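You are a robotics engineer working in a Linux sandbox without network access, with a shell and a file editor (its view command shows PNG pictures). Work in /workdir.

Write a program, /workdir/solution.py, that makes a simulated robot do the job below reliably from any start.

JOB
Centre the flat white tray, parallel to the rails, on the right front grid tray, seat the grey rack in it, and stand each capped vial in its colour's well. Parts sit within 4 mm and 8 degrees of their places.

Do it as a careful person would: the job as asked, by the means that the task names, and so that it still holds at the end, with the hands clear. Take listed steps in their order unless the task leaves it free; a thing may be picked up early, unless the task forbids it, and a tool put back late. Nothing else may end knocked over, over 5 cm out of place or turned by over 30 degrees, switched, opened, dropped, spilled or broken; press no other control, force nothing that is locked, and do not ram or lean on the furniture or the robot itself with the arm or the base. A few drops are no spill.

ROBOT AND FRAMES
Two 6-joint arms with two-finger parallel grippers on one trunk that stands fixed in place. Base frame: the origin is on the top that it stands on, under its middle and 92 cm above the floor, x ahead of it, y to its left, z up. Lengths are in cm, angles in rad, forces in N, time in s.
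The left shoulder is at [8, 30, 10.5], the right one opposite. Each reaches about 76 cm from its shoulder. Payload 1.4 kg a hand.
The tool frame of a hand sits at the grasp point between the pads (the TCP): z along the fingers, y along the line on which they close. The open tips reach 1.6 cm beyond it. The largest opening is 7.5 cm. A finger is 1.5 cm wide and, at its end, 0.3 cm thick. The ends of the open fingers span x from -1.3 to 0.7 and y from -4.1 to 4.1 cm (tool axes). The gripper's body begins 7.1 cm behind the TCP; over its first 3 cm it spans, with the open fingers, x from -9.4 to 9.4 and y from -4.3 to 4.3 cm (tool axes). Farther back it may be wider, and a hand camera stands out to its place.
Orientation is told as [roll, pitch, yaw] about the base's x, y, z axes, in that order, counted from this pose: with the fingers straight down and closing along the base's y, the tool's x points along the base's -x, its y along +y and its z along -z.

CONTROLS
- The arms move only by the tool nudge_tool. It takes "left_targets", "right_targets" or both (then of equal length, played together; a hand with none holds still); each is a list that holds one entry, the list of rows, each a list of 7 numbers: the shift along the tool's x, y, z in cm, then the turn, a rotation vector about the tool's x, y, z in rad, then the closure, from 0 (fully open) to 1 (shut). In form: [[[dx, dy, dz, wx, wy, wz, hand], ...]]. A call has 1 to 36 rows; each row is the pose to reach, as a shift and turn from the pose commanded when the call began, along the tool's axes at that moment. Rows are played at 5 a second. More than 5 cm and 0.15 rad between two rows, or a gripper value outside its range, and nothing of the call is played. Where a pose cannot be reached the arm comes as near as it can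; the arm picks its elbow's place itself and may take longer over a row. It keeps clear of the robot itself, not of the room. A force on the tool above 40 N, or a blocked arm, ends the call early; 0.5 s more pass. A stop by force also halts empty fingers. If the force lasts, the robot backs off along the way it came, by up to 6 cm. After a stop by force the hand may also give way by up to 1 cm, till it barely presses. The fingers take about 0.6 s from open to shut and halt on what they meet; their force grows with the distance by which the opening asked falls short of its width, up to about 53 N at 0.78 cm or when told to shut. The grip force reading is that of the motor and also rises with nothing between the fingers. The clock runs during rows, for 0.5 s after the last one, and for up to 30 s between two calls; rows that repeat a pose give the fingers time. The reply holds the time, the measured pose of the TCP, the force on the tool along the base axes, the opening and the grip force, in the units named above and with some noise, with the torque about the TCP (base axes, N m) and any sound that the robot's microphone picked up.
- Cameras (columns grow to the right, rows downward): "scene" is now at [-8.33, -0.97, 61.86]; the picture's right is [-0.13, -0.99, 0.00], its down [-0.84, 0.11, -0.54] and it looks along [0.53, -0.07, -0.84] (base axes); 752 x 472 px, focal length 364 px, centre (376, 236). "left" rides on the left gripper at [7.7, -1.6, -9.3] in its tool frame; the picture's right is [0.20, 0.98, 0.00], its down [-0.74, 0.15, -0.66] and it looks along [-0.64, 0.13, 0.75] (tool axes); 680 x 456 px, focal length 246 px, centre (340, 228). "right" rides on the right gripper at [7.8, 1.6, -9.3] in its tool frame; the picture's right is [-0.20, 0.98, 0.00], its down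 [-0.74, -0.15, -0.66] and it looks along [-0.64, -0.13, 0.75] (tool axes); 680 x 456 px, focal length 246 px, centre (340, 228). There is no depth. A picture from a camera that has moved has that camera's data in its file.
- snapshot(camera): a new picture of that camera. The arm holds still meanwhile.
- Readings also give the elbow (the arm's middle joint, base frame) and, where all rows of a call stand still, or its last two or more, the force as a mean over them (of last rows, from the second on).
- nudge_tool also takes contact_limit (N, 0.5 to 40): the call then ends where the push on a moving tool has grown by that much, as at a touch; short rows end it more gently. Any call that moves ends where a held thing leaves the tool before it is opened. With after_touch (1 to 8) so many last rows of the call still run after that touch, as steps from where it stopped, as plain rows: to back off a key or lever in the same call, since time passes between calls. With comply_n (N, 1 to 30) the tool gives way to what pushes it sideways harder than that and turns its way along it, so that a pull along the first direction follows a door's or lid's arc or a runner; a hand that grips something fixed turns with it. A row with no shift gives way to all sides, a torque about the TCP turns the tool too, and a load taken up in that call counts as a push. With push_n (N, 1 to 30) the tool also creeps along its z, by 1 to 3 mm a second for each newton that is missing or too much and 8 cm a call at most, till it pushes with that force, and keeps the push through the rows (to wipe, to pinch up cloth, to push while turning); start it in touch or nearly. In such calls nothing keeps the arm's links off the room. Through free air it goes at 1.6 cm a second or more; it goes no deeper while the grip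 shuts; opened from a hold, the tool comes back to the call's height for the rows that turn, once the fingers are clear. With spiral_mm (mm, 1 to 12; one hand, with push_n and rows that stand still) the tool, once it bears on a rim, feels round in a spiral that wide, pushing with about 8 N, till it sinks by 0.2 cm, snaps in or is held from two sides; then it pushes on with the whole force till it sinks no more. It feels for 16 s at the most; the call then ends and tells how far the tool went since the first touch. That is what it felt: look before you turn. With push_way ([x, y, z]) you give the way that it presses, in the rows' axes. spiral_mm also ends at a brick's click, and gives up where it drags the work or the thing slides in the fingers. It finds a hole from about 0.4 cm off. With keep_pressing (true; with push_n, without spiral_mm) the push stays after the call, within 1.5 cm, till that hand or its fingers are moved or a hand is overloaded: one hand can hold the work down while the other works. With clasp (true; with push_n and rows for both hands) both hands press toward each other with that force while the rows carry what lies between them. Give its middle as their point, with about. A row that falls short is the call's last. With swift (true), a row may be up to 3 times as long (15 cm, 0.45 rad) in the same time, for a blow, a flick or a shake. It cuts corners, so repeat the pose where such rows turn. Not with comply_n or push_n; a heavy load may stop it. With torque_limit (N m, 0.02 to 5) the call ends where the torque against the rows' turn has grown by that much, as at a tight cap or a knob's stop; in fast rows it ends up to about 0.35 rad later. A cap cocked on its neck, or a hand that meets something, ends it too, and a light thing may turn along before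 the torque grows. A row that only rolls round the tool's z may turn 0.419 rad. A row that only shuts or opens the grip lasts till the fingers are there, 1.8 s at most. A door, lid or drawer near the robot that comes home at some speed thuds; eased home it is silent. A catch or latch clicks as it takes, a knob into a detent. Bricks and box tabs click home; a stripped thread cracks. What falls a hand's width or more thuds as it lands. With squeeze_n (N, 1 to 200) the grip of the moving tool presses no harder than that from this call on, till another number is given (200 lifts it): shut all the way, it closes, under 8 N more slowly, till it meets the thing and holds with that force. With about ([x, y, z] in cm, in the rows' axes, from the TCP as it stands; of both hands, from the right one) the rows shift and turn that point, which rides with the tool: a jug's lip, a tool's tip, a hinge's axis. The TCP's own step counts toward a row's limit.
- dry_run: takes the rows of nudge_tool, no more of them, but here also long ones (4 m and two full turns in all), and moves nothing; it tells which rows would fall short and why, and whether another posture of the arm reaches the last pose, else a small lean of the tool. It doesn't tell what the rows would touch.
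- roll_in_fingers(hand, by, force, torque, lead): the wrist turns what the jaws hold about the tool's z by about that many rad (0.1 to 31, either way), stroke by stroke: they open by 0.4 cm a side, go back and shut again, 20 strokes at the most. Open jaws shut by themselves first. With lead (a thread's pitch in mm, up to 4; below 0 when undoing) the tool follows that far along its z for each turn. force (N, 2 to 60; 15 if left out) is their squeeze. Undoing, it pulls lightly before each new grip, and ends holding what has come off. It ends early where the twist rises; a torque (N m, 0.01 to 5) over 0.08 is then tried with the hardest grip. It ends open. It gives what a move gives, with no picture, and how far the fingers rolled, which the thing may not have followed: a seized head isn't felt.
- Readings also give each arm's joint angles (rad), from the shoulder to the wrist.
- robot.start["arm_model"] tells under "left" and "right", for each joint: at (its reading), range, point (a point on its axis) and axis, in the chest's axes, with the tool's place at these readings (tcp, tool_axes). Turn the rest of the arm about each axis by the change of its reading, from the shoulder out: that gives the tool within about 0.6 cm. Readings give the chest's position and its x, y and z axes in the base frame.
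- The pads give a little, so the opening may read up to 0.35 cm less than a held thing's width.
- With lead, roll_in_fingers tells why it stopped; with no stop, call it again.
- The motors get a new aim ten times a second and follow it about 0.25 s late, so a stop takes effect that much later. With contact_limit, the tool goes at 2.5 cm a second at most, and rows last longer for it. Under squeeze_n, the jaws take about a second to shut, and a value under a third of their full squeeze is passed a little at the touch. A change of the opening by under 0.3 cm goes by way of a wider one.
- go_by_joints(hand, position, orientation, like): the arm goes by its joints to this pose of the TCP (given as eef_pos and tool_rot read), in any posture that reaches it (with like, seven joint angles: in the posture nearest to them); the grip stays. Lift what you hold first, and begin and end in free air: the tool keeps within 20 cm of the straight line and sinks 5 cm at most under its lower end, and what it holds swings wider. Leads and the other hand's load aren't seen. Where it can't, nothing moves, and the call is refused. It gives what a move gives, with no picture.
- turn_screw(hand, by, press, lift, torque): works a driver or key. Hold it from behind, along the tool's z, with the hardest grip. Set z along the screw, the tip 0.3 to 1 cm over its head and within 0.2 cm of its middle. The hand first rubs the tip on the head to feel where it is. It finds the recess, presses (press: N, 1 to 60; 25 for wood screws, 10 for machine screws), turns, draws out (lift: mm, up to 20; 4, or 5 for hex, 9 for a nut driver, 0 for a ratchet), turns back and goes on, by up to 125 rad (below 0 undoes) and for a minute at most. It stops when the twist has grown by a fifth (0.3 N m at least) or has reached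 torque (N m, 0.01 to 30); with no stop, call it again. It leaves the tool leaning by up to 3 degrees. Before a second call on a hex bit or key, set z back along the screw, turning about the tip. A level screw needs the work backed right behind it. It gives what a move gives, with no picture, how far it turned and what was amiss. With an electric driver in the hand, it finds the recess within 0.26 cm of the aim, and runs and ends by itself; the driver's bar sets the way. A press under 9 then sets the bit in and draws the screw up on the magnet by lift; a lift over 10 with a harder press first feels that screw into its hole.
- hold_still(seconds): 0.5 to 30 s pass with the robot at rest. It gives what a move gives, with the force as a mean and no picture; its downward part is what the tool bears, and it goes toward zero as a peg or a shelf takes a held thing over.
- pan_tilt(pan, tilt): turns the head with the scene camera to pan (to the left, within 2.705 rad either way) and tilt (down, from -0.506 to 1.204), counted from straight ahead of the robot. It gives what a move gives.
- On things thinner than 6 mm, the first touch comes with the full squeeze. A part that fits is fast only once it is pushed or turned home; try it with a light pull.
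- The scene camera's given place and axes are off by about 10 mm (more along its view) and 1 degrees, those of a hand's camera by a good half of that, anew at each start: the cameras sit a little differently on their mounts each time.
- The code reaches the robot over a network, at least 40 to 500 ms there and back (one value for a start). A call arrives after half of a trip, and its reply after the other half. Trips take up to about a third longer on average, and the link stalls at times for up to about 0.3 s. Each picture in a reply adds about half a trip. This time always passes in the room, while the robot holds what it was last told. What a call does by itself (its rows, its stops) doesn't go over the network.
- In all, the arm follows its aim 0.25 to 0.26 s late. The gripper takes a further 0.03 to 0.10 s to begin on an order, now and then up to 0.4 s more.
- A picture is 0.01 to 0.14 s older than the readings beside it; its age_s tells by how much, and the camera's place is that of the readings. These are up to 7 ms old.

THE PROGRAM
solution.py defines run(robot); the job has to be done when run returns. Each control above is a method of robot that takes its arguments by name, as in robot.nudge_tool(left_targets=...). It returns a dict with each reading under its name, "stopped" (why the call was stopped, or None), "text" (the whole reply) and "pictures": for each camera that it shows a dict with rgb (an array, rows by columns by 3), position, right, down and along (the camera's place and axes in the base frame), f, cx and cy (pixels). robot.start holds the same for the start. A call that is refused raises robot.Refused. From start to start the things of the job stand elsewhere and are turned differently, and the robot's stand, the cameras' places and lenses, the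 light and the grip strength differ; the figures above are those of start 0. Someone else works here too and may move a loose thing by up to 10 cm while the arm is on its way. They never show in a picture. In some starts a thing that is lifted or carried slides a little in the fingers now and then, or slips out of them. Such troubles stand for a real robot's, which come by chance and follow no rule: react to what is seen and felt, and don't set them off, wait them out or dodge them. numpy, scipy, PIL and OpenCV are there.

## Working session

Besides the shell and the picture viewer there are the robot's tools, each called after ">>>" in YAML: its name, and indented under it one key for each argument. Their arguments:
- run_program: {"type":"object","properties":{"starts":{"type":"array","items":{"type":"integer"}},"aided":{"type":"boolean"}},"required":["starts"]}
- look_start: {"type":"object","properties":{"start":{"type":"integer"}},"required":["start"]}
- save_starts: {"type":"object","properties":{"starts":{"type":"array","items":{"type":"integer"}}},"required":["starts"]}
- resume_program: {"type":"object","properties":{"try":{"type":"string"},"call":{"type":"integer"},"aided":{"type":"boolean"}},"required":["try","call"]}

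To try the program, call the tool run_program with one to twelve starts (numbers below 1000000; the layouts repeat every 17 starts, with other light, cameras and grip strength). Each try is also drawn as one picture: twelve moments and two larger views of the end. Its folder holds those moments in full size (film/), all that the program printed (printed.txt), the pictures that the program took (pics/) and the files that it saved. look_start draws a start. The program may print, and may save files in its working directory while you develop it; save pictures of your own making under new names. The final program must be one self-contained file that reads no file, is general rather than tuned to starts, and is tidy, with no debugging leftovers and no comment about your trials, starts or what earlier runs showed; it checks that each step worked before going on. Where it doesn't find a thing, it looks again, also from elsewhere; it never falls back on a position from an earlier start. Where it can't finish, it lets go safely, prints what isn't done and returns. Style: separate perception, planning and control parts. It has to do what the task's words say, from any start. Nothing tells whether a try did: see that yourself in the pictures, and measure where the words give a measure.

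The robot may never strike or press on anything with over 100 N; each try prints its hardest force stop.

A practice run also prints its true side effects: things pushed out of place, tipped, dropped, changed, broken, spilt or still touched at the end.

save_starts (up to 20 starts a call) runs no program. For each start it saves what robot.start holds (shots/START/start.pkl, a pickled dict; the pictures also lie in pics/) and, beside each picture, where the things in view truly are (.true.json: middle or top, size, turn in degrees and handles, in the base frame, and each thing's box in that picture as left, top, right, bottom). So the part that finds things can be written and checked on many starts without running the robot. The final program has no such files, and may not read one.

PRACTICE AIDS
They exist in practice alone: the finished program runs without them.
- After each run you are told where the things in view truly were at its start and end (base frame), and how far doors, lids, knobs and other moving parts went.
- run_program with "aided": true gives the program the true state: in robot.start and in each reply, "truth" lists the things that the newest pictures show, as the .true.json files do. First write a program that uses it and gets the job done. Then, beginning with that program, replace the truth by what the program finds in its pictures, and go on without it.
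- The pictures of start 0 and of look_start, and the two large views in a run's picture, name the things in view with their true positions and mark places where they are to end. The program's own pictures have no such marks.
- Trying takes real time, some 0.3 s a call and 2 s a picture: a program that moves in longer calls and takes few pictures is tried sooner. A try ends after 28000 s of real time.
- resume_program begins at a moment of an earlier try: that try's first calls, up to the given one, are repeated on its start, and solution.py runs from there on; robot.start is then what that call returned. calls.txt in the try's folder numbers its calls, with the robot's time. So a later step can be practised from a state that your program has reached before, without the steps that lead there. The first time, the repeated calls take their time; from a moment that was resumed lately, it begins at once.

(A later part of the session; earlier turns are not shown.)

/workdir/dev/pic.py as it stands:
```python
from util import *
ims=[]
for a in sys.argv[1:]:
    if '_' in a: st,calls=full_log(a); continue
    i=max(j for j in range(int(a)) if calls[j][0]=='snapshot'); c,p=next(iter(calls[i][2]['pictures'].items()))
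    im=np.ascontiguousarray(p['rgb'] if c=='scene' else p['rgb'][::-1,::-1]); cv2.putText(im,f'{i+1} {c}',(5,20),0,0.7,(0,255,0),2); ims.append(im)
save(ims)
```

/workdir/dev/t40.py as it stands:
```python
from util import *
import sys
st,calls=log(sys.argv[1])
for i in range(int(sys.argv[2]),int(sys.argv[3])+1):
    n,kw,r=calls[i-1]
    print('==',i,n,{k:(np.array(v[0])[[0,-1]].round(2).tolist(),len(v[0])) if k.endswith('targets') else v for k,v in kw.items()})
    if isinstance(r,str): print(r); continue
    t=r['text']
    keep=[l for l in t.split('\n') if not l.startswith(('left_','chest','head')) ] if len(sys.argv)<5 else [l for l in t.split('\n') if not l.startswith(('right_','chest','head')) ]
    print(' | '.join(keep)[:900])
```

```bash
cd /workdir/dev; python3 t40.py 019_start28 171 197 | grep -v "^==" | cut -c1-200; python3 t40.py 019_start28 312 686 | grep -v "^==" | sed 's/short by.*//' | sort | uniq -c; ls ../runs/019_start28 ../runs/019_start28/film; cat off.py; cat t33.py
```

```text
right hand would fall short: row 10 (row 10: the arm would meet the robot's body; short by 3.2 cm and 0.0 rad; no clear posture reaches the last pose from here)
right hand would fall short: row 10 (row 10: the arm would meet the robot's body; short by 3.1 cm and 0.0 rad; no clear posture reaches the last pose from here)
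right hand would fall short: row 10 (row 10: the arm would meet the robot's body; short by 1.5 cm and 0.0 rad; no clear posture reaches the last pose from here)
right hand would fall short: row 10 (row 10: the arm would meet the robot's body; short by 3.2 cm and 0.0 rad; no clear posture reaches the last pose from here)
right hand would fall short: row 10 (row 10: the arm would meet the robot's body; short by 3.1 cm and 0.0 rad; no clear posture reaches the last pose from here)
right hand would fall short: row 10 (row 10: the arm would meet the robot's body; short by 1.3 cm and 0.0 rad; no clear posture reaches the last pose from here; it does with the tool turned by [-0.105
right hand would fall short: row 10 (row 10: the arm would meet the robot's body; short by 1.7 cm and 0.0 rad; no clear posture reaches the last pose from here)
right hand would fall short: row 10 (row 10: the arm would meet the robot's body; short by 1.2 cm and 0.0 rad; no clear posture reaches the last pose from here)
right hand would fall short: row 10 (row 10: the arm would meet the robot's body; short by 2.8 cm and 0.0 rad; no clear posture reaches the last pose from here)
right hand would fall short: row 10 (row 10: the arm would meet the robot's body; short by 1.4 cm and 0.0 rad; no clear posture reaches the last pose from here; it does with the tool turned by [-0.122
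right hand would fall short: row 10 (row 10: the arm would meet the robot's body; short by 1.5 cm and 0.0 rad; no clear posture reaches the last pose from here)
right hand would fall short: row 10 (row 10: the arm would meet the robot's body; short by 3.3 cm and 0.0 rad; no clear posture reaches the last pose from here)
right hand would fall short: row 10 (row 10: the arm would meet the robot's body; short by 2.6 cm and 0.035 rad; no clear posture reaches the last pose from here)
right hand would fall short: row 10 (row 10: the arm would meet the robot's body; short by 3.0 cm and 0.0 rad; no clear posture reaches the last pose from here)
right hand would fall short: row 10 (row 10: the arm would meet the robot's body; short by 1.9 cm and 0.0 rad; no clear posture reaches the last pose from here)
right hand would fall short: row 10 (row 10: the arm would meet the robot's body; short by 3.6 cm and 0.0 rad; no clear posture reaches the last pose from here)
right hand would fall short: row 10 (row 10: the arm would meet the robot's body; short by 1.9 cm and 0.0 rad; no clear posture reaches the last pose from here)
right hand would fall short: row 10 (row 10: the arm would meet the robot's body; short by 3.1 cm and 0.0 rad; no clear posture reaches the last pose from here)
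right hand would fall short: row 10 (row 10: the arm would meet the robot's body; short by 2.9 cm and 0.035 rad; no clear posture reaches the last pose from here)
right hand would fall short: row 10 (row 10: the arm would meet the robot's body; short by 3.2 cm and 0.0 rad; no clear posture reaches the last pose from here)
right hand would fall short: row 10 (row 10: the arm would meet the robot's body; short by 1.9 cm and 0.0 rad; no clear posture reaches the last pose from here)
right hand would fall short: row 10 (row 10: the arm would meet the robot's body; short by 1.7 cm and 0.0 rad; no clear posture reaches the last pose from here)
right hand would fall short: row 10 (row 10: the arm would meet the robot's body; short by 1.6 cm and 0.0 rad; no clear posture reaches the last pose from here)
right hand would fall short: row 10 (row 10: the arm would meet the robot's body; short by 3.1 cm and 0.0 rad; no clear posture reaches the last pose from here)
right hand would fall short: row 10 (row 10: the arm would meet the robot's body; short by 2.7 cm and 0.035 rad; no clear posture reaches the last pose from here)
every row is in reach
every row is in reach
      4 every row is in reach
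    103 left hand would fall short: row 10 (row 10: the arm would meet the robot's body; 
    128 right hand would fall short: row 10 (row 10: the arm would meet the robot's body; 
      1 right hand would fall short: row 6, 7, 8, 9, 10 (row 6: the arm would meet the robot's body; 
      1 right hand would fall short: row 7, 8, 9, 10 (row 7: the arm would meet the robot's body; 
     33 right hand would fall short: row 8, 10 (row 8: joint 4 at its end (1 is at the shoulder); 
      1 time: 1002.1 | right_eef_pos: [15.92, -58.79, 21.22] | right_tool_rot: [-0.114, -0.229, -1.274] | right_wrist_force: [1.0, -0.7, 1.3] | right_ft_torque: [0.0, -0.01, -0.01] | right_width: 7.49 | right_grip_force: 0.2 | right_joint angles: [-1.18, 0.15, 0.0, 1.299, 1.475, 1.705, 0.093] | right_elbow: [8.33, -35.49, 36.73] | right joints allow a turn about the tool's z of: [1.92, -2.269]
      1 time: 1005.5 | right_eef_pos: [15.83, -58.68, 21.28] | right_tool_rot: [-0.112, -0.225, -1.274] | right_wrist_force: [0.3, -0.8, -0.2] | right_ft_torque: [-0.01, -0.02, 0.04] | right_width: 7.49 | right_grip_force: 0.1 | right_joint angles: [-1.182, 0.148, 0.0, 1.299, 1.48, 1.702, 0.091] | right_elbow: [8.4, -35.43, 36.5] | right joints allow a turn about the tool's z of: [2.094, -2.269]
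      1 time: 1008.8 | right_eef_pos: [15.67, -58.61, 21.28] | right_tool_rot: [-0.113, -0.225, -1.274] | right_wrist_force: [-0.8, 1.5, -1.4] | right_ft_torque: [0.0, 0.01, -0.01] | right_width: 7.49 | right_grip_force: 0.1 | right_joint angles: [-1.185, 0.143, 0.0, 1.306, 1.478, 1.703, 0.087] | right_elbow: [8.31, -35.23, 36.55] | right joints allow a turn about the tool's z of: [2.094, -2.269]
      1 time: 1012.0 | right_eef_pos: [15.71, -58.86, 21.25] | right_tool_rot: [-0.11, -0.227, -1.276] | right_wrist_force: [-0.5, -0.4, 0.4] | right_ft_torque: [0.0, 0.02, 0.0] | right_width: 7.49 | right_grip_force: 0.1 | right_joint angles: [-1.189, 0.15, 0.0, 1.297, 1.478, 1.7, 0.086] | right_elbow: [8.13, -35.51, 36.67] | right joints allow a turn about the tool's z of: [2.094, -2.269]
      1 time: 1015.2 | right_eef_pos: [15.77, -58.72, 21.13] | right_tool_rot: [-0.112, -0.223, -1.276] | right_wrist_force: [-0.1, -0.5, 1.1] | right_ft_torque: [-0.05, 0.03, 0.02] | right_width: 7.49 | right_grip_force: 0.1 | right_joint angles: [-1.183, 0.148, 0.0, 1.304, 1.477, 1.703, 0.091] | right_elbow: [8.13, -35.51, 36.67] | right joints allow a turn about the tool's z of: [2.094, -2.269]
      1 time: 656.0 | right_eef_pos: [15.89, -58.63, 21.29] | right_tool_rot: [-0.11, -0.223, -1.273] | right_wrist_force: [0.9, -0.9, -1.4] | right_ft_torque: [0.02, 0.01, -0.04] | right_width: 7.49 | right_grip_force: 0.0 | right_joint angles: [-1.18, 0.148, 0.0, 1.297, 1.484, 1.7, 0.091] | right_elbow: [8.07, -35.5, 36.51] | right joints allow a turn about the tool's z of: [2.094, -2.269]
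      1 time: 657.5 | right_eef_pos: [15.86, -58.66, 21.28] | right_tool_rot: [-0.11, -0.223, -1.274] | right_wrist_force: [-0.1, 0.6, -0.6] | right_ft_torque: [0.03, -0.01, -0.01] | right_width: 7.49 | right_grip_force: 0.1 | right_joint angles: [-1.182, 0.15, 0.0, 1.297, 1.484, 1.702, 0.091] | right_elbow: [8.07, -35.5, 36.51] | right joints allow a turn about the tool's z of: [2.094, -2.269]
      1 time: 660.6 | right_eef_pos: [15.91, -58.98, 21.19] | right_tool_rot: [-0.112, -0.229, -1.276] | right_wrist_force: [0.3, -0.3, -0.5] | right_ft_torque: [-0.03, -0.02, 0.01] | right_width: 7.49 | right_grip_force: 0.1 | right_joint angles: [-1.183, 0.155, 0.0, 1.293, 1.475, 1.702, 0.091] | right_elbow: [8.23, -35.84, 36.61] | right joints allow a turn about the tool's z of: [2.094, -2.269]
      1 time: 664.6 | right_eef_pos: [15.66, -58.82, 21.32] | right_tool_rot: [-0.11, -0.23, -1.276] | right_wrist_force: [-0.8, -0.4, -0.2] | right_ft_torque: [-0.01, 0.02, 0.02] | right_width: 7.49 | right_grip_force: 0.0 | right_joint angles: [-1.189, 0.145, 0.0, 1.3, 1.477, 1.7, 0.084] | right_elbow: [8.42, -35.52, 36.57] | right joints allow a turn about the tool's z of: [2.094, -2.269]
      1 time: 667.8 | right_eef_pos: [15.66, -58.91, 21.24] | right_tool_rot: [-0.108, -0.227, -1.278] | right_wrist_force: [0.0, 0.6, -0.2] | right_ft_torque: [0.0, 0.05, 0.0] | right_width: 7.49 | right_grip_force: 0.0 | right_joint angles: [-1.192, 0.152, 0.0, 1.297, 1.477, 1.698, 0.084] | right_elbow: [8.06, -35.48, 36.67] | right joints allow a turn about the tool's z of: [2.094, -2.269]
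      1 time: 671.0 | right_eef_pos: [15.7, -58.94, 21.2] | right_tool_rot: [-0.112, -0.223, -1.274] | right_wrist_force: [0.3, -0.8, -0.4] | right_ft_torque: [-0.02, 0.03, 0.01] | right_width: 7.49 | right_grip_force: 0.1 | right_joint angles: [-1.189, 0.155, 0.0, 1.293, 1.48, 1.702, 0.084] | right_elbow: [8.74, -35.75, 36.49] | right joints allow a turn about the tool's z of: [2.094, -2.269]
      1 time: 674.5 | right_eef_pos: [15.81, -58.8, 21.19] | right_tool_rot: [-0.112, -0.227, -1.274] | right_wrist_force: [1.0, -0.3, 0.4] | right_ft_torque: [0.01, 0.0, 0.03] | right_width: 7.49 | right_grip_force: 0.1 | right_joint angles: [-1.183, 0.15, 0.0, 1.3, 1.475, 1.702, 0.089] | right_elbow: [8.3, -35.56, 36.51] | right joints allow a turn about the tool's z of: [2.094, -2.269]
      1 time: 677.8 | right_eef_pos: [15.81, -58.8, 21.15] | right_tool_rot: [-0.111, -0.227, -1.279] | right_wrist_force: [0.3, 0.8, 0.3] | right_ft_torque: [-0.01, 0.0, -0.01] | right_width: 7.49 | right_grip_force: 0.1 | right_joint angles: [-1.183, 0.148, 0.0, 1.304, 1.475, 1.703, 0.094] | right_elbow: [8.3, -35.56, 36.51] | right joints allow a turn about the tool's z of: [2.094, -2.269]
      1 time: 680.9 | right_eef_pos: [15.88, -58.81, 21.33] | right_tool_rot: [-0.11, -0.222, -1.277] | right_wrist_force: [1.7, -1.6, 2.4] | right_ft_torque: [0.01, 0.02, -0.02] | right_width: 7.49 | right_grip_force: 0.0 | right_joint angles: [-1.183, 0.159, 0.0, 1.285, 1.489, 1.702, 0.093] | right_elbow: [8.29, -35.59, 36.6] | right joints allow a turn about the tool's z of: [2.094, -2.269]
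      1 time: 684.1 | right_eef_pos: [15.9, -58.71, 21.27] | right_tool_rot: [-0.108, -0.227, -1.278] | right_wrist_force: [-0.3, 1.7, -1.3] | right_ft_torque: [-0.02, 0.03, 0.03] | right_width: 7.49 | right_grip_force: 0.1 | right_joint angles: [-1.182, 0.148, 0.0, 1.3, 1.478, 1.7, 0.094] | right_elbow: [8.48, -35.36, 36.81] | right joints allow a turn about the tool's z of: [2.094, -2.269]
      1 time: 687.5 | right_eef_pos: [15.82, -58.77, 21.25] | right_tool_rot: [-0.112, -0.223, -1.276] | right_wrist_force: [0.3, -1.8, 0.6] | right_ft_torque: [-0.02, 0.02, 0.01] | right_width: 7.49 | right_grip_force: 0.0 | right_joint angles: [-1.183, 0.152, 0.0, 1.295, 1.484, 1.703, 0.091] | right_elbow: [8.22, -35.85, 36.58] | right joints allow a turn about the tool's z of: [2.094, -2.269]
      1 time: 690.7 | right_eef_pos: [15.82, -58.77, 21.18] | right_tool_rot: [-0.112, -0.225, -1.277] | right_wrist_force: [0.0, -0.4, -0.2] | right_ft_torque: [-0.01, 0.0, -0.02] | right_width: 7.49 | right_grip_force: 0.1 | right_joint angles: [-1.183, 0.15, 0.0, 1.3, 1.477, 1.703, 0.094] | right_elbow: [8.25, -35.51, 36.62] | right joints allow a turn about the tool's z of: [2.094, -2.269]
      1 time: 694.0 | right_eef_pos: [15.87, -58.81, 21.39] | right_tool_rot: [-0.114, -0.228, -1.279] | right_wrist_force: [-0.3, 1.0, -1.6] | right_ft_torque: [-0.06, -0.03, 0.03] | right_width: 7.49 | right_grip_force: 0.1 | right_joint angles: [-1.182, 0.154, 0.0, 1.288, 1.484, 1.705, 0.096] | right_elbow: [8.46, -35.6, 36.77] | right joints allow a turn about the tool's z of: [2.094, -2.269]
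      1 time: 699.9 | right_eef_pos: [15.84, -58.71, 21.45] | right_tool_rot: [-0.11, -0.227, -1.276] | right_wrist_force: [-0.8, 0.4, 0.1] | right_ft_torque: [-0.01, -0.02, -0.02] | right_width: 7.49 | right_grip_force: 0.0 | right_joint angles: [-1.182, 0.15, 0.0, 1.29, 1.485, 1.702, 0.093] | right_elbow: [8.13, -35.64, 36.57] | right joints allow a turn about the tool's z of: [2.094, -2.269]
      1 time: 703.1 | right_eef_pos: [15.72, -58.63, 21.1] | right_tool_rot: [-0.112, -0.225, -1.276] | right_wrist_force: [0.8, -0.5, 0.3] | right_ft_torque: [-0.03, 0.02, 0.0] | right_width: 7.49 | right_grip_force: 0.0 | right_joint angles: [-1.185, 0.143, 0.0, 1.312, 1.473, 1.703, 0.089] | right_elbow: [8.33, -35.15, 36.53] | right joints allow a turn about the tool's z of: [2.094, -2.269]
      1 time: 707.1 | right_eef_pos: [15.86, -58.74, 21.25] | right_tool_rot: [-0.11, -0.23, -1.278] | right_wrist_force: [0.5, 0.6, -0.6] | right_ft_torque: [-0.02, -0.01, 0.02] | right_width: 7.49 | right_grip_force: 0.1 | right_joint angles: [-1.183, 0.145, 0.0, 1.302, 1.475, 1.702, 0.093] | right_elbow: [8.41, -35.5, 36.53] | right joints allow a turn about the tool's z of: [2.094, -2.269]
      1 time: 710.3 | right_eef_pos: [15.95, -58.79, 21.38] | right_tool_rot: [-0.112, -0.231, -1.274] | right_wrist_force: [-0.4, 0.5, 0.8] | right_ft_torque: [-0.03, -0.01, 0.03] | right_width: 7.49 | right_grip_force: 0.1 | right_joint angles: [-1.18, 0.15, 0.0, 1.293, 1.48, 1.703, 0.093] | right_elbow: [8.36, -35.48, 36.53] | right joints allow a turn about the tool's z of: [1.92, -2.269]
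      1 time: 713.6 | right_eef_pos: [15.81, -58.97, 21.29] | right_tool_rot: [-0.106, -0.225, -1.276] | right_wrist_force: [-0.4, -0.3, -0.3] | right_ft_torque: [-0.05, -0.01, 0.01] | right_width: 7.49 | right_grip_force: 0.0 | right_joint angles: [-1.189, 0.157, 0.0, 1.286, 1.482, 1.696, 0.086] | right_elbow: [8.47, -35.95, 36.47] | right joints allow a turn about the tool's z of: [2.094, -2.269]
      1 time: 717.2 | right_eef_pos: [15.75, -58.9, 21.19] | right_tool_rot: [-0.112, -0.221, -1.276] | right_wrist_force: [-0.1, -2.5, 1.1] | right_ft_torque: [0.01, 0.01, 0.0] | right_width: 7.49 | right_grip_force: 0.0 | right_joint angles: [-1.187, 0.155, 0.0, 1.293, 1.482, 1.702, 0.087] | right_elbow: [8.47, -35.95, 36.47] | right joints allow a turn about the tool's z of: [2.094, -2.269]
      1 time: 720.5 | right_eef_pos: [15.83, -58.77, 21.41] | right_tool_rot: [-0.11, -0.229, -1.276] | right_wrist_force: [0.1, -0.1, 0.0] | right_ft_torque: [-0.01, -0.01, 0.0] | right_width: 7.49 | right_grip_force: 0.1 | right_joint angles: [-1.183, 0.15, 0.0, 1.292, 1.484, 1.702, 0.091] | right_elbow: [8.25, -35.17, 36.69] | right joints allow a turn about the tool's z of: [2.094, -2.269]
      1 time: 723.6 | right_eef_pos: [15.78, -58.81, 21.24] | right_tool_rot: [-0.108, -0.225, -1.277] | right_wrist_force: [0.0, -0.1, 0.0] | right_ft_torque: [-0.02, 0.01, 0.03] | right_width: 7.49 | right_grip_force: 0.0 | right_joint angles: [-1.187, 0.152, 0.0, 1.297, 1.478, 1.698, 0.089] | right_elbow: [8.25, -35.17, 36.69] | right joints allow a turn about the tool's z of: [2.094, -2.269]
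      1 time: 726.7 | right_eef_pos: [15.77, -58.92, 21.3] | right_tool_rot: [-0.112, -0.227, -1.274] | right_wrist_force: [0.6, 0.9, -0.8] | right_ft_torque: [0.0, -0.01, 0.03] | right_width: 7.49 | right_grip_force: 0.1 | right_joint angles: [-1.187, 0.155, 0.0, 1.29, 1.482, 1.702, 0.086] | right_elbow: [8.13, -35.46, 36.79] | right joints allow a turn about the tool's z of: [2.094, -2.269]
< truncated lines 61-106 >
... joints allow a turn about the tool's z of: [2.094, -2.269]
      1 time: 892.0 | right_eef_pos: [15.96, -58.89, 21.23] | right_tool_rot: [-0.11, -0.223, -1.272] | right_wrist_force: [-0.4, 0.5, -1.5] | right_ft_torque: [-0.02, 0.0, -0.02] | right_width: 7.49 | right_grip_force: 0.0 | right_joint angles: [-1.182, 0.157, 0.0, 1.29, 1.482, 1.702, 0.091] | right_elbow: [8.44, -35.67, 36.65] | right joints allow a turn about the tool's z of: [2.094, -2.269]
      1 time: 895.3 | right_eef_pos: [15.84, -58.87, 21.08] | right_tool_rot: [-0.112, -0.223, -1.276] | right_wrist_force: [-0.6, 2.4, -1.0] | right_ft_torque: [0.0, 0.03, -0.02] | right_width: 7.49 | right_grip_force: 0.0 | right_joint angles: [-1.185, 0.154, 0.0, 1.3, 1.475, 1.702, 0.089] | right_elbow: [8.19, -35.66, 36.34] | right joints allow a turn about the tool's z of: [2.094, -2.269]
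      1 time: 898.5 | right_eef_pos: [15.87, -58.74, 21.22] | right_tool_rot: [-0.11, -0.228, -1.276] | right_wrist_force: [-0.3, -0.5, -0.6] | right_ft_torque: [-0.04, 0.02, 0.01] | right_width: 7.49 | right_grip_force: 0.0 | right_joint angles: [-1.183, 0.148, 0.0, 1.3, 1.475, 1.7, 0.091] | right_elbow: [8.14, -35.58, 36.45] | right joints allow a turn about the tool's z of: [2.094, -2.269]
      1 time: 901.6 | right_eef_pos: [15.78, -58.68, 21.17] | right_tool_rot: [-0.112, -0.229, -1.276] | right_wrist_force: [0.1, 0.7, -0.9] | right_ft_torque: [-0.03, 0.03, 0.01] | right_width: 7.49 | right_grip_force: 0.1 | right_joint angles: [-1.182, 0.143, 0.0, 1.309, 1.473, 1.703, 0.093] | right_elbow: [8.44, -35.33, 36.69] | right joints allow a turn about the tool's z of: [2.094, -2.269]
      1 time: 905.1 | right_eef_pos: [15.73, -58.7, 21.21] | right_tool_rot: [-0.112, -0.227, -1.276] | right_wrist_force: [0.5, 0.1, 0.5] | right_ft_torque: [-0.03, -0.01, 0.02] | right_width: 7.49 | right_grip_force: 0.1 | right_joint angles: [-1.185, 0.145, 0.0, 1.306, 1.475, 1.702, 0.089] | right_elbow: [8.49, -35.38, 36.68] | right joints allow a turn about the tool's z of: [2.094, -2.269]
      1 time: 908.4 | right_eef_pos: [15.77, -58.72, 21.14] | right_tool_rot: [-0.113, -0.225, -1.278] | right_wrist_force: [-1.0, 1.5, -1.1] | right_ft_torque: [0.0, 0.01, 0.0] | right_width: 7.49 | right_grip_force: 0.1 | right_joint angles: [-1.183, 0.145, 0.0, 1.309, 1.473, 1.703, 0.093] | right_elbow: [8.49, -35.38, 36.68] | right joints allow a turn about the tool's z of: [2.094, -2.269]
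      1 time: 911.7 | right_eef_pos: [15.72, -58.83, 21.39] | right_tool_rot: [-0.11, -0.227, -1.272] | right_wrist_force: [1.1, 0.4, -0.5] | right_ft_torque: [-0.01, -0.01, 0.0] | right_width: 7.49 | right_grip_force: 0.0 | right_joint angles: [-1.187, 0.152, 0.0, 1.292, 1.484, 1.7, 0.084] | right_elbow: [8.3, -35.46, 36.54] | right joints allow a turn about the tool's z of: [2.094, -2.269]
      1 time: 914.9 | right_eef_pos: [15.8, -58.76, 21.29] | right_tool_rot: [-0.112, -0.225, -1.272] | right_wrist_force: [-0.1, 1.2, -2.1] | right_ft_torque: [0.0, 0.05, -0.03] | right_width: 7.49 | right_grip_force: 0.0 | right_joint angles: [-1.183, 0.15, 0.0, 1.297, 1.48, 1.703, 0.089] | right_elbow: [8.21, -35.74, 36.49] | right joints allow a turn about the tool's z of: [2.094, -2.269]
      1 time: 920.7 | right_eef_pos: [15.74, -58.82, 21.31] | right_tool_rot: [-0.108, -0.228, -1.274] | right_wrist_force: [0.3, 0.2, -0.7] | right_ft_torque: [0.0, -0.01, 0.0] | right_width: 7.49 | right_grip_force: 0.0 | right_joint angles: [-1.187, 0.15, 0.0, 1.295, 1.48, 1.698, 0.086] | right_elbow: [8.26, -35.51, 36.72] | right joints allow a turn about the tool's z of: [2.094, -2.269]
      1 time: 924.0 | right_eef_pos: [15.87, -58.73, 21.34] | right_tool_rot: [-0.108, -0.227, -1.278] | right_wrist_force: [-1.2, 0.6, -0.7] | right_ft_torque: [-0.02, 0.0, 0.02] | right_width: 7.49 | right_grip_force: 0.0 | right_joint angles: [-1.183, 0.148, 0.0, 1.295, 1.482, 1.7, 0.093] | right_elbow: [8.26, -35.51, 36.72] | right joints allow a turn about the tool's z of: [2.094, -2.269]
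      1 time: 928.0 | right_eef_pos: [15.87, -58.79, 21.37] | right_tool_rot: [-0.108, -0.23, -1.277] | right_wrist_force: [0.4, 0.9, -0.4] | right_ft_torque: [-0.02, -0.02, 0.0] | right_width: 7.49 | right_grip_force: 0.1 | right_joint angles: [-1.183, 0.148, 0.0, 1.293, 1.48, 1.702, 0.094] | right_elbow: [8.26, -35.51, 36.72] | right joints allow a turn about the tool's z of: [2.094, -2.269]
      1 time: 931.1 | right_eef_pos: [15.82, -58.79, 21.34] | right_tool_rot: [-0.108, -0.227, -1.277] | right_wrist_force: [-0.2, 0.1, -0.5] | right_ft_torque: [0.0, -0.01, -0.02] | right_width: 7.49 | right_grip_force: 0.0 | right_joint angles: [-1.185, 0.152, 0.0, 1.292, 1.482, 1.698, 0.091] | right_elbow: [8.5, -35.45, 36.47] | right joints allow a turn about the tool's z of: [2.094, -2.269]
      1 time: 934.5 | right_eef_pos: [15.86, -58.84, 21.26] | right_tool_rot: [-0.112, -0.225, -1.272] | right_wrist_force: [-0.1, 0.1, -0.6] | right_ft_torque: [-0.03, 0.0, 0.02] | right_width: 7.49 | right_grip_force: 0.1 | right_joint angles: [-1.182, 0.154, 0.0, 1.293, 1.48, 1.703, 0.089] | right_elbow: [8.5, -35.45, 36.47] | right joints allow a turn about the tool's z of: [2.094, -2.269]
      1 time: 937.7 | right_eef_pos: [15.84, -58.6, 21.22] | right_tool_rot: [-0.113, -0.225, -1.274] | right_wrist_force: [-0.5, 0.7, -1.6] | right_ft_torque: [-0.03, -0.01, 0.05] | right_width: 7.49 | right_grip_force: 0.1 | right_joint angles: [-1.18, 0.143, 0.0, 1.307, 1.477, 1.705, 0.094] | right_elbow: [8.09, -35.43, 36.89] | right joints allow a turn about the tool's z of: [1.92, -2.269]
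      1 time: 941.1 | right_eef_pos: [15.88, -58.74, 21.21] | right_tool_rot: [-0.108, -0.225, -1.276] | right_wrist_force: [-0.5, -0.1, -0.9] | right_ft_torque: [0.02, -0.01, 0.0] | right_width: 7.49 | right_grip_force: 0.1 | right_joint angles: [-1.183, 0.15, 0.0, 1.299, 1.478, 1.698, 0.093] | right_elbow: [8.35, -35.66, 36.45] | right joints allow a turn about the tool's z of: [2.094, -2.269]
      1 time: 944.2 | right_eef_pos: [15.67, -58.88, 21.26] | right_tool_rot: [-0.111, -0.229, -1.272] | right_wrist_force: [0.7, -2.2, 0.6] | right_ft_torque: [-0.05, 0.03, 0.0] | right_width: 7.49 | right_grip_force: 0.1 | right_joint angles: [-1.189, 0.148, 0.0, 1.299, 1.475, 1.702, 0.084] | right_elbow: [8.27, -35.6, 36.91] | right joints allow a turn about the tool's z of: [2.094, -2.269]
      1 time: 947.4 | right_eef_pos: [15.73, -58.85, 21.35] | right_tool_rot: [-0.107, -0.225, -1.277] | right_wrist_force: [-0.2, -0.1, -0.2] | right_ft_torque: [-0.02, 0.03, 0.0] | right_width: 7.49 | right_grip_force: 0.1 | right_joint angles: [-1.189, 0.154, 0.0, 1.29, 1.482, 1.696, 0.087] | right_elbow: [8.49, -35.58, 36.64] | right joints allow a turn about the tool's z of: [2.094, -2.269]
      1 time: 950.8 | right_eef_pos: [15.82, -58.83, 21.2] | right_tool_rot: [-0.111, -0.227, -1.276] | right_wrist_force: [-0.7, 0.4, -0.5] | right_ft_torque: [-0.04, -0.02, 0.01] | right_width: 7.49 | right_grip_force: 0.0 | right_joint angles: [-1.183, 0.15, 0.0, 1.299, 1.477, 1.702, 0.091] | right_elbow: [8.13, -35.56, 36.73] | right joints allow a turn about the tool's z of: [2.094, -2.269]
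      1 time: 954.3 | right_eef_pos: [15.88, -58.81, 21.14] | right_tool_rot: [-0.111, -0.225, -1.274] | right_wrist_force: [-0.1, -0.4, -0.1] | right_ft_torque: [-0.01, -0.03, 0.01] | right_width: 7.49 | right_grip_force: 0.1 | right_joint angles: [-1.182, 0.152, 0.0, 1.3, 1.475, 1.702, 0.091] | right_elbow: [8.06, -35.42, 36.54] | right joints allow a turn about the tool's z of: [2.094, -2.269]
      1 time: 960.1 | right_eef_pos: [15.7, -58.87, 21.23] | right_tool_rot: [-0.11, -0.23, -1.276] | right_wrist_force: [-0.1, 0.2, 0.2] | right_ft_torque: [0.01, -0.01, -0.02] | right_width: 7.49 | right_grip_force: 0.0 | right_joint angles: [-1.187, 0.147, 0.0, 1.302, 1.473, 1.702, 0.087] | right_elbow: [8.54, -35.59, 36.74] | right joints allow a turn about the tool's z of: [2.094, -2.269]
      1 time: 963.4 | right_eef_pos: [15.73, -58.75, 21.29] | right_tool_rot: [-0.11, -0.222, -1.279] | right_wrist_force: [0.1, -2.0, 1.2] | right_ft_torque: [0.03, 0.01, -0.01] | right_width: 7.49 | right_grip_force: 0.0 | right_joint angles: [-1.187, 0.152, 0.0, 1.295, 1.484, 1.7, 0.091] | right_elbow: [8.08, -35.6, 36.41] | right joints allow a turn about the tool's z of: [2.094, -2.269]
      1 time: 966.8 | right_eef_pos: [15.76, -58.64, 21.19] | right_tool_rot: [-0.112, -0.227, -1.279] | right_wrist_force: [-0.1, 1.4, -0.4] | right_ft_torque: [-0.01, 0.0, 0.01] | right_width: 7.49 | right_grip_force: 0.0 | right_joint angles: [-1.183, 0.143, 0.0, 1.307, 1.475, 1.703, 0.094] | right_elbow: [8.37, -35.15, 36.77] | right joints allow a turn about the tool's z of: [2.094, -2.269]
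      1 time: 969.9 | right_eef_pos: [15.7, -58.79, 21.21] | right_tool_rot: [-0.11, -0.227, -1.274] | right_wrist_force: [0.2, 1.1, -0.5] | right_ft_torque: [-0.01, -0.01, 0.01] | right_width: 7.49 | right_grip_force: 0.1 | right_joint angles: [-1.187, 0.147, 0.0, 1.304, 1.475, 1.7, 0.086] | right_elbow: [8.32, -35.52, 36.72] | right joints allow a turn about the tool's z of: [2.094, -2.269]
      1 time: 973.1 | right_eef_pos: [15.73, -58.94, 21.2] | right_tool_rot: [-0.112, -0.227, -1.276] | right_wrist_force: [-1.4, 0.7, -0.6] | right_ft_torque: [-0.02, 0.0, 0.02] | right_width: 7.49 | right_grip_force: 0.0 | right_joint angles: [-1.187, 0.154, 0.0, 1.297, 1.475, 1.702, 0.087] | right_elbow: [8.33, -35.72, 36.43] | right joints allow a turn about the tool's z of: [2.094, -2.269]
      1 time: 976.2 | right_eef_pos: [15.79, -58.89, 21.17] | right_tool_rot: [-0.112, -0.229, -1.276] | right_wrist_force: [-0.4, 0.3, -0.3] | right_ft_torque: [-0.05, -0.01, 0.02] | right_width: 7.49 | right_grip_force: 0.0 | right_joint angles: [-1.185, 0.15, 0.0, 1.302, 1.471, 1.702, 0.089] | right_elbow: [8.25, -35.51, 36.63] | right joints allow a turn about the tool's z of: [2.094, -2.269]
      1 time: 979.5 | right_eef_pos: [15.55, -58.88, 21.12] | right_tool_rot: [-0.111, -0.224, -1.274] | right_wrist_force: [-0.2, 0.1, -0.1] | right_ft_torque: [-0.01, 0.03, -0.01] | right_width: 7.49 | right_grip_force: 0.0 | right_joint angles: [-1.192, 0.15, 0.0, 1.304, 1.475, 1.7, 0.08] | right_elbow: [8.25, -35.51, 36.63] | right joints allow a turn about the tool's z of: [2.094, -2.269]
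      1 time: 982.6 | right_eef_pos: [15.78, -58.82, 21.52] | right_tool_rot: [-0.113, -0.23, -1.276] | right_wrist_force: [1.0, -1.1, 1.3] | right_ft_torque: [0.01, 0.03, 0.01] | right_width: 7.49 | right_grip_force: 0.1 | right_joint angles: [-1.183, 0.152, 0.0, 1.285, 1.487, 1.705, 0.089] | right_elbow: [8.31, -35.43, 36.52] | right joints allow a turn about the tool's z of: [2.094, -2.269]
      1 time: 986.0 | right_eef_pos: [15.75, -58.75, 21.28] | right_tool_rot: [-0.109, -0.227, -1.276] | right_wrist_force: [0.0, 0.0, -1.3] | right_ft_torque: [0.01, 0.02, 0.02] | right_width: 7.49 | right_grip_force: 0.1 | right_joint angles: [-1.187, 0.147, 0.0, 1.299, 1.478, 1.7, 0.089] | right_elbow: [8.07, -35.53, 36.35] | right joints allow a turn about the tool's z of: [2.094, -2.269]
      1 time: 989.3 | right_eef_pos: [15.76, -58.75, 21.24] | right_tool_rot: [-0.11, -0.225, -1.278] | right_wrist_force: [-0.7, 0.8, -1.5] | right_ft_torque: [-0.05, -0.01, 0.05] | right_width: 7.49 | right_grip_force: 0.1 | right_joint angles: [-1.185, 0.148, 0.0, 1.3, 1.478, 1.702, 0.091] | right_elbow: [8.19, -35.41, 36.54] | right joints allow a turn about the tool's z of: [2.094, -2.269]
      1 time: 992.4 | right_eef_pos: [15.81, -58.86, 21.4] | right_tool_rot: [-0.11, -0.229, -1.277] | right_wrist_force: [0.9, -0.5, 1.2] | right_ft_torque: [0.0, 0.0, -0.01] | right_width: 7.49 | right_grip_force: 0.0 | right_joint angles: [-1.185, 0.152, 0.0, 1.288, 1.484, 1.7, 0.089] | right_elbow: [8.28, -35.53, 36.5] | right joints allow a turn about the tool's z of: [2.094, -2.269]
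      1 time: 995.6 | right_eef_pos: [15.81, -58.82, 21.15] | right_tool_rot: [-0.114, -0.225, -1.276] | right_wrist_force: [1.1, -1.5, 0.3] | right_ft_torque: [0.0, 0.0, 0.01] | right_width: 7.49 | right_grip_force: 0.0 | right_joint angles: [-1.183, 0.152, 0.0, 1.299, 1.477, 1.703, 0.091] | right_elbow: [8.28, -35.53, 36.5] | right joints allow a turn about the tool's z of: [2.094, -2.269]
      1 time: 998.7 | right_eef_pos: [15.88, -59.01, 21.28] | right_tool_rot: [-0.11, -0.226, -1.279] | right_wrist_force: [0.9, -0.1, 0.0] | right_ft_torque: [-0.03, 0.0, -0.01] | right_width: 7.49 | right_grip_force: 0.0 | right_joint angles: [-1.185, 0.161, 0.0, 1.283, 1.482, 1.702, 0.093] | right_elbow: [8.01, -35.87, 36.6] | right joints allow a turn about the tool's z of: [2.094, -2.269]
../runs/019_start28:
calls.txt
film
film.png
log.pkl
pics
printed.txt
solution.py
trace.txt

../runs/019_start28/film:
00_0s.png
01_72s.png
02_190s.png
03_317s.png
04_621s.png
05_947s.png
06_1306s.png
07_1499s.png
08_1842s.png
09_2157s.png
10_2277s.png
11_2456s.png
from util import *
class Dummy:
    class Refused(Exception): pass
    def __init__(s,i): s.start=start(i)
def job_for(i):
    j=Job(Dummy(i)); T=truth(i); 
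    if 'central' not in T: T['central']=dict(T['left']); T['central']['centre']=list(np.array(T['left']['centre'])-(0,22.2,0))
    G=pose([*T['central']['centre'][:2],0]); R=inverse(G)
    j.station.grids=[np.eye(4),pose((0,22.2,0)),pose((25,-5.3,0))]
    j.fixtures=fixtures(R,[a.model.points[0] for a in j.arms],j.station.grids)
    for a in j.arms: a.model.robot=R; a.may_take=lambda q:True
    j.park=lambda *a:None; j.working_arms=list(j.arms)
    for t in j.station.things:
        k={'white':'flat'}.get(t.name.split()[0],t.name.split()[0])
        if k in T: t.lost=False; t.pose=R@tpose(T[k]) if k in('flat','grey') else pose(apply(R,tpose(T[k])[:3,3]))
    return j
def desc(T): y = yaw_of(T); return "%d/%d" % (round(np.degrees(y)), round(np.degrees(turn_vector(FINGERS_DOWN @ turn(-y * UP) @ T[:3, :3])[1])))
from off import *
for i in map(int,sys.argv[1:]):
    j=job_for(i); out=[]; t0=time.time()
    for t in j.station.things:
        if t.lost: out.append('?'); continue
        p=j.plan_move(t,t.pose,t.goal()); tag=''
        if not p:
            try: p=j.plan_setting_aside(t); tag='ASIDE'
            except Trouble: out.append('NONE'); continue
        out.append('%s%s %s %.1f'%(tag,p.arm.hand[0],desc(p.start@p.grip),p.cost)+(' x%+d y%+d'%tuple(p.grip[:2,3].round()) if t not in j.station.vials else '')); t.pose=t.goal(); t.placed=True
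    print(i,' | '.join(out),round(time.time()-t0))
```

>>> look_start:
  start: 28

```text
time: 0.0
left_eef_pos: [39.76, 29.4, 11.84]
left_tool_rot: [-0.011, 0.004, 0.005]
left_wrist_force: [0.7, -0.1, -0.7]
left_ft_torque: [-0.04, -0.03, 0.01]
left_width: 7.47
left_grip_force: 0.0
left_joint angles: [0.01, 0.431, 0.0, 1.325, 1.388, 1.56, 0.016]
left_elbow: [18.77, 29.59, 34.22]
right_eef_pos: [39.81, -29.48, 12.54]
right_tool_rot: [0.012, 0.007, -0.006]
right_wrist_force: [0.0, -0.9, 0.4]
right_ft_torque: [0.03, -0.03, -0.01]
right_width: 7.51
right_grip_force: 0.0
right_joint angles: [0.007, 0.44, 0.0, 1.285, 1.424, 1.559, 0.012]
right_elbow: [19.29, -29.83, 34.66]
chest position: [0.02, 0.01, 10.49]
chest axes: [[1.0, 0.0, 0.0], [0.0, 1.0, 0.0], [0.0, 0.0, 1.0]]
head pan, tilt: [-0.7, 1.145]
pictures: runs/020_start28/pics/000_scene.png, runs/020_start28/pics/000_right.png, runs/020_start28/pics/000_left.png
```

View /workdir/runs/020_start28/pics/000_scene.png

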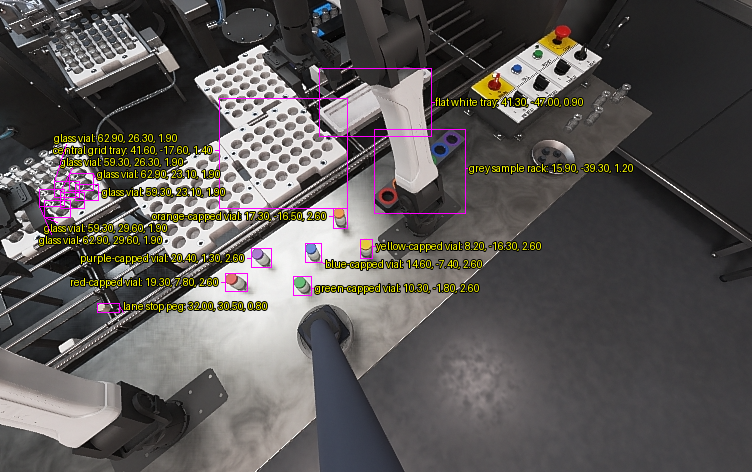

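```bash
cd /workdir/dev; python3 pic.py 019_start28 203 211 690 695 2>&1 | tail -2
```

```text
                         ~~~~~~~~~~~~~~^^^^^^^^^^
AssertionError
```

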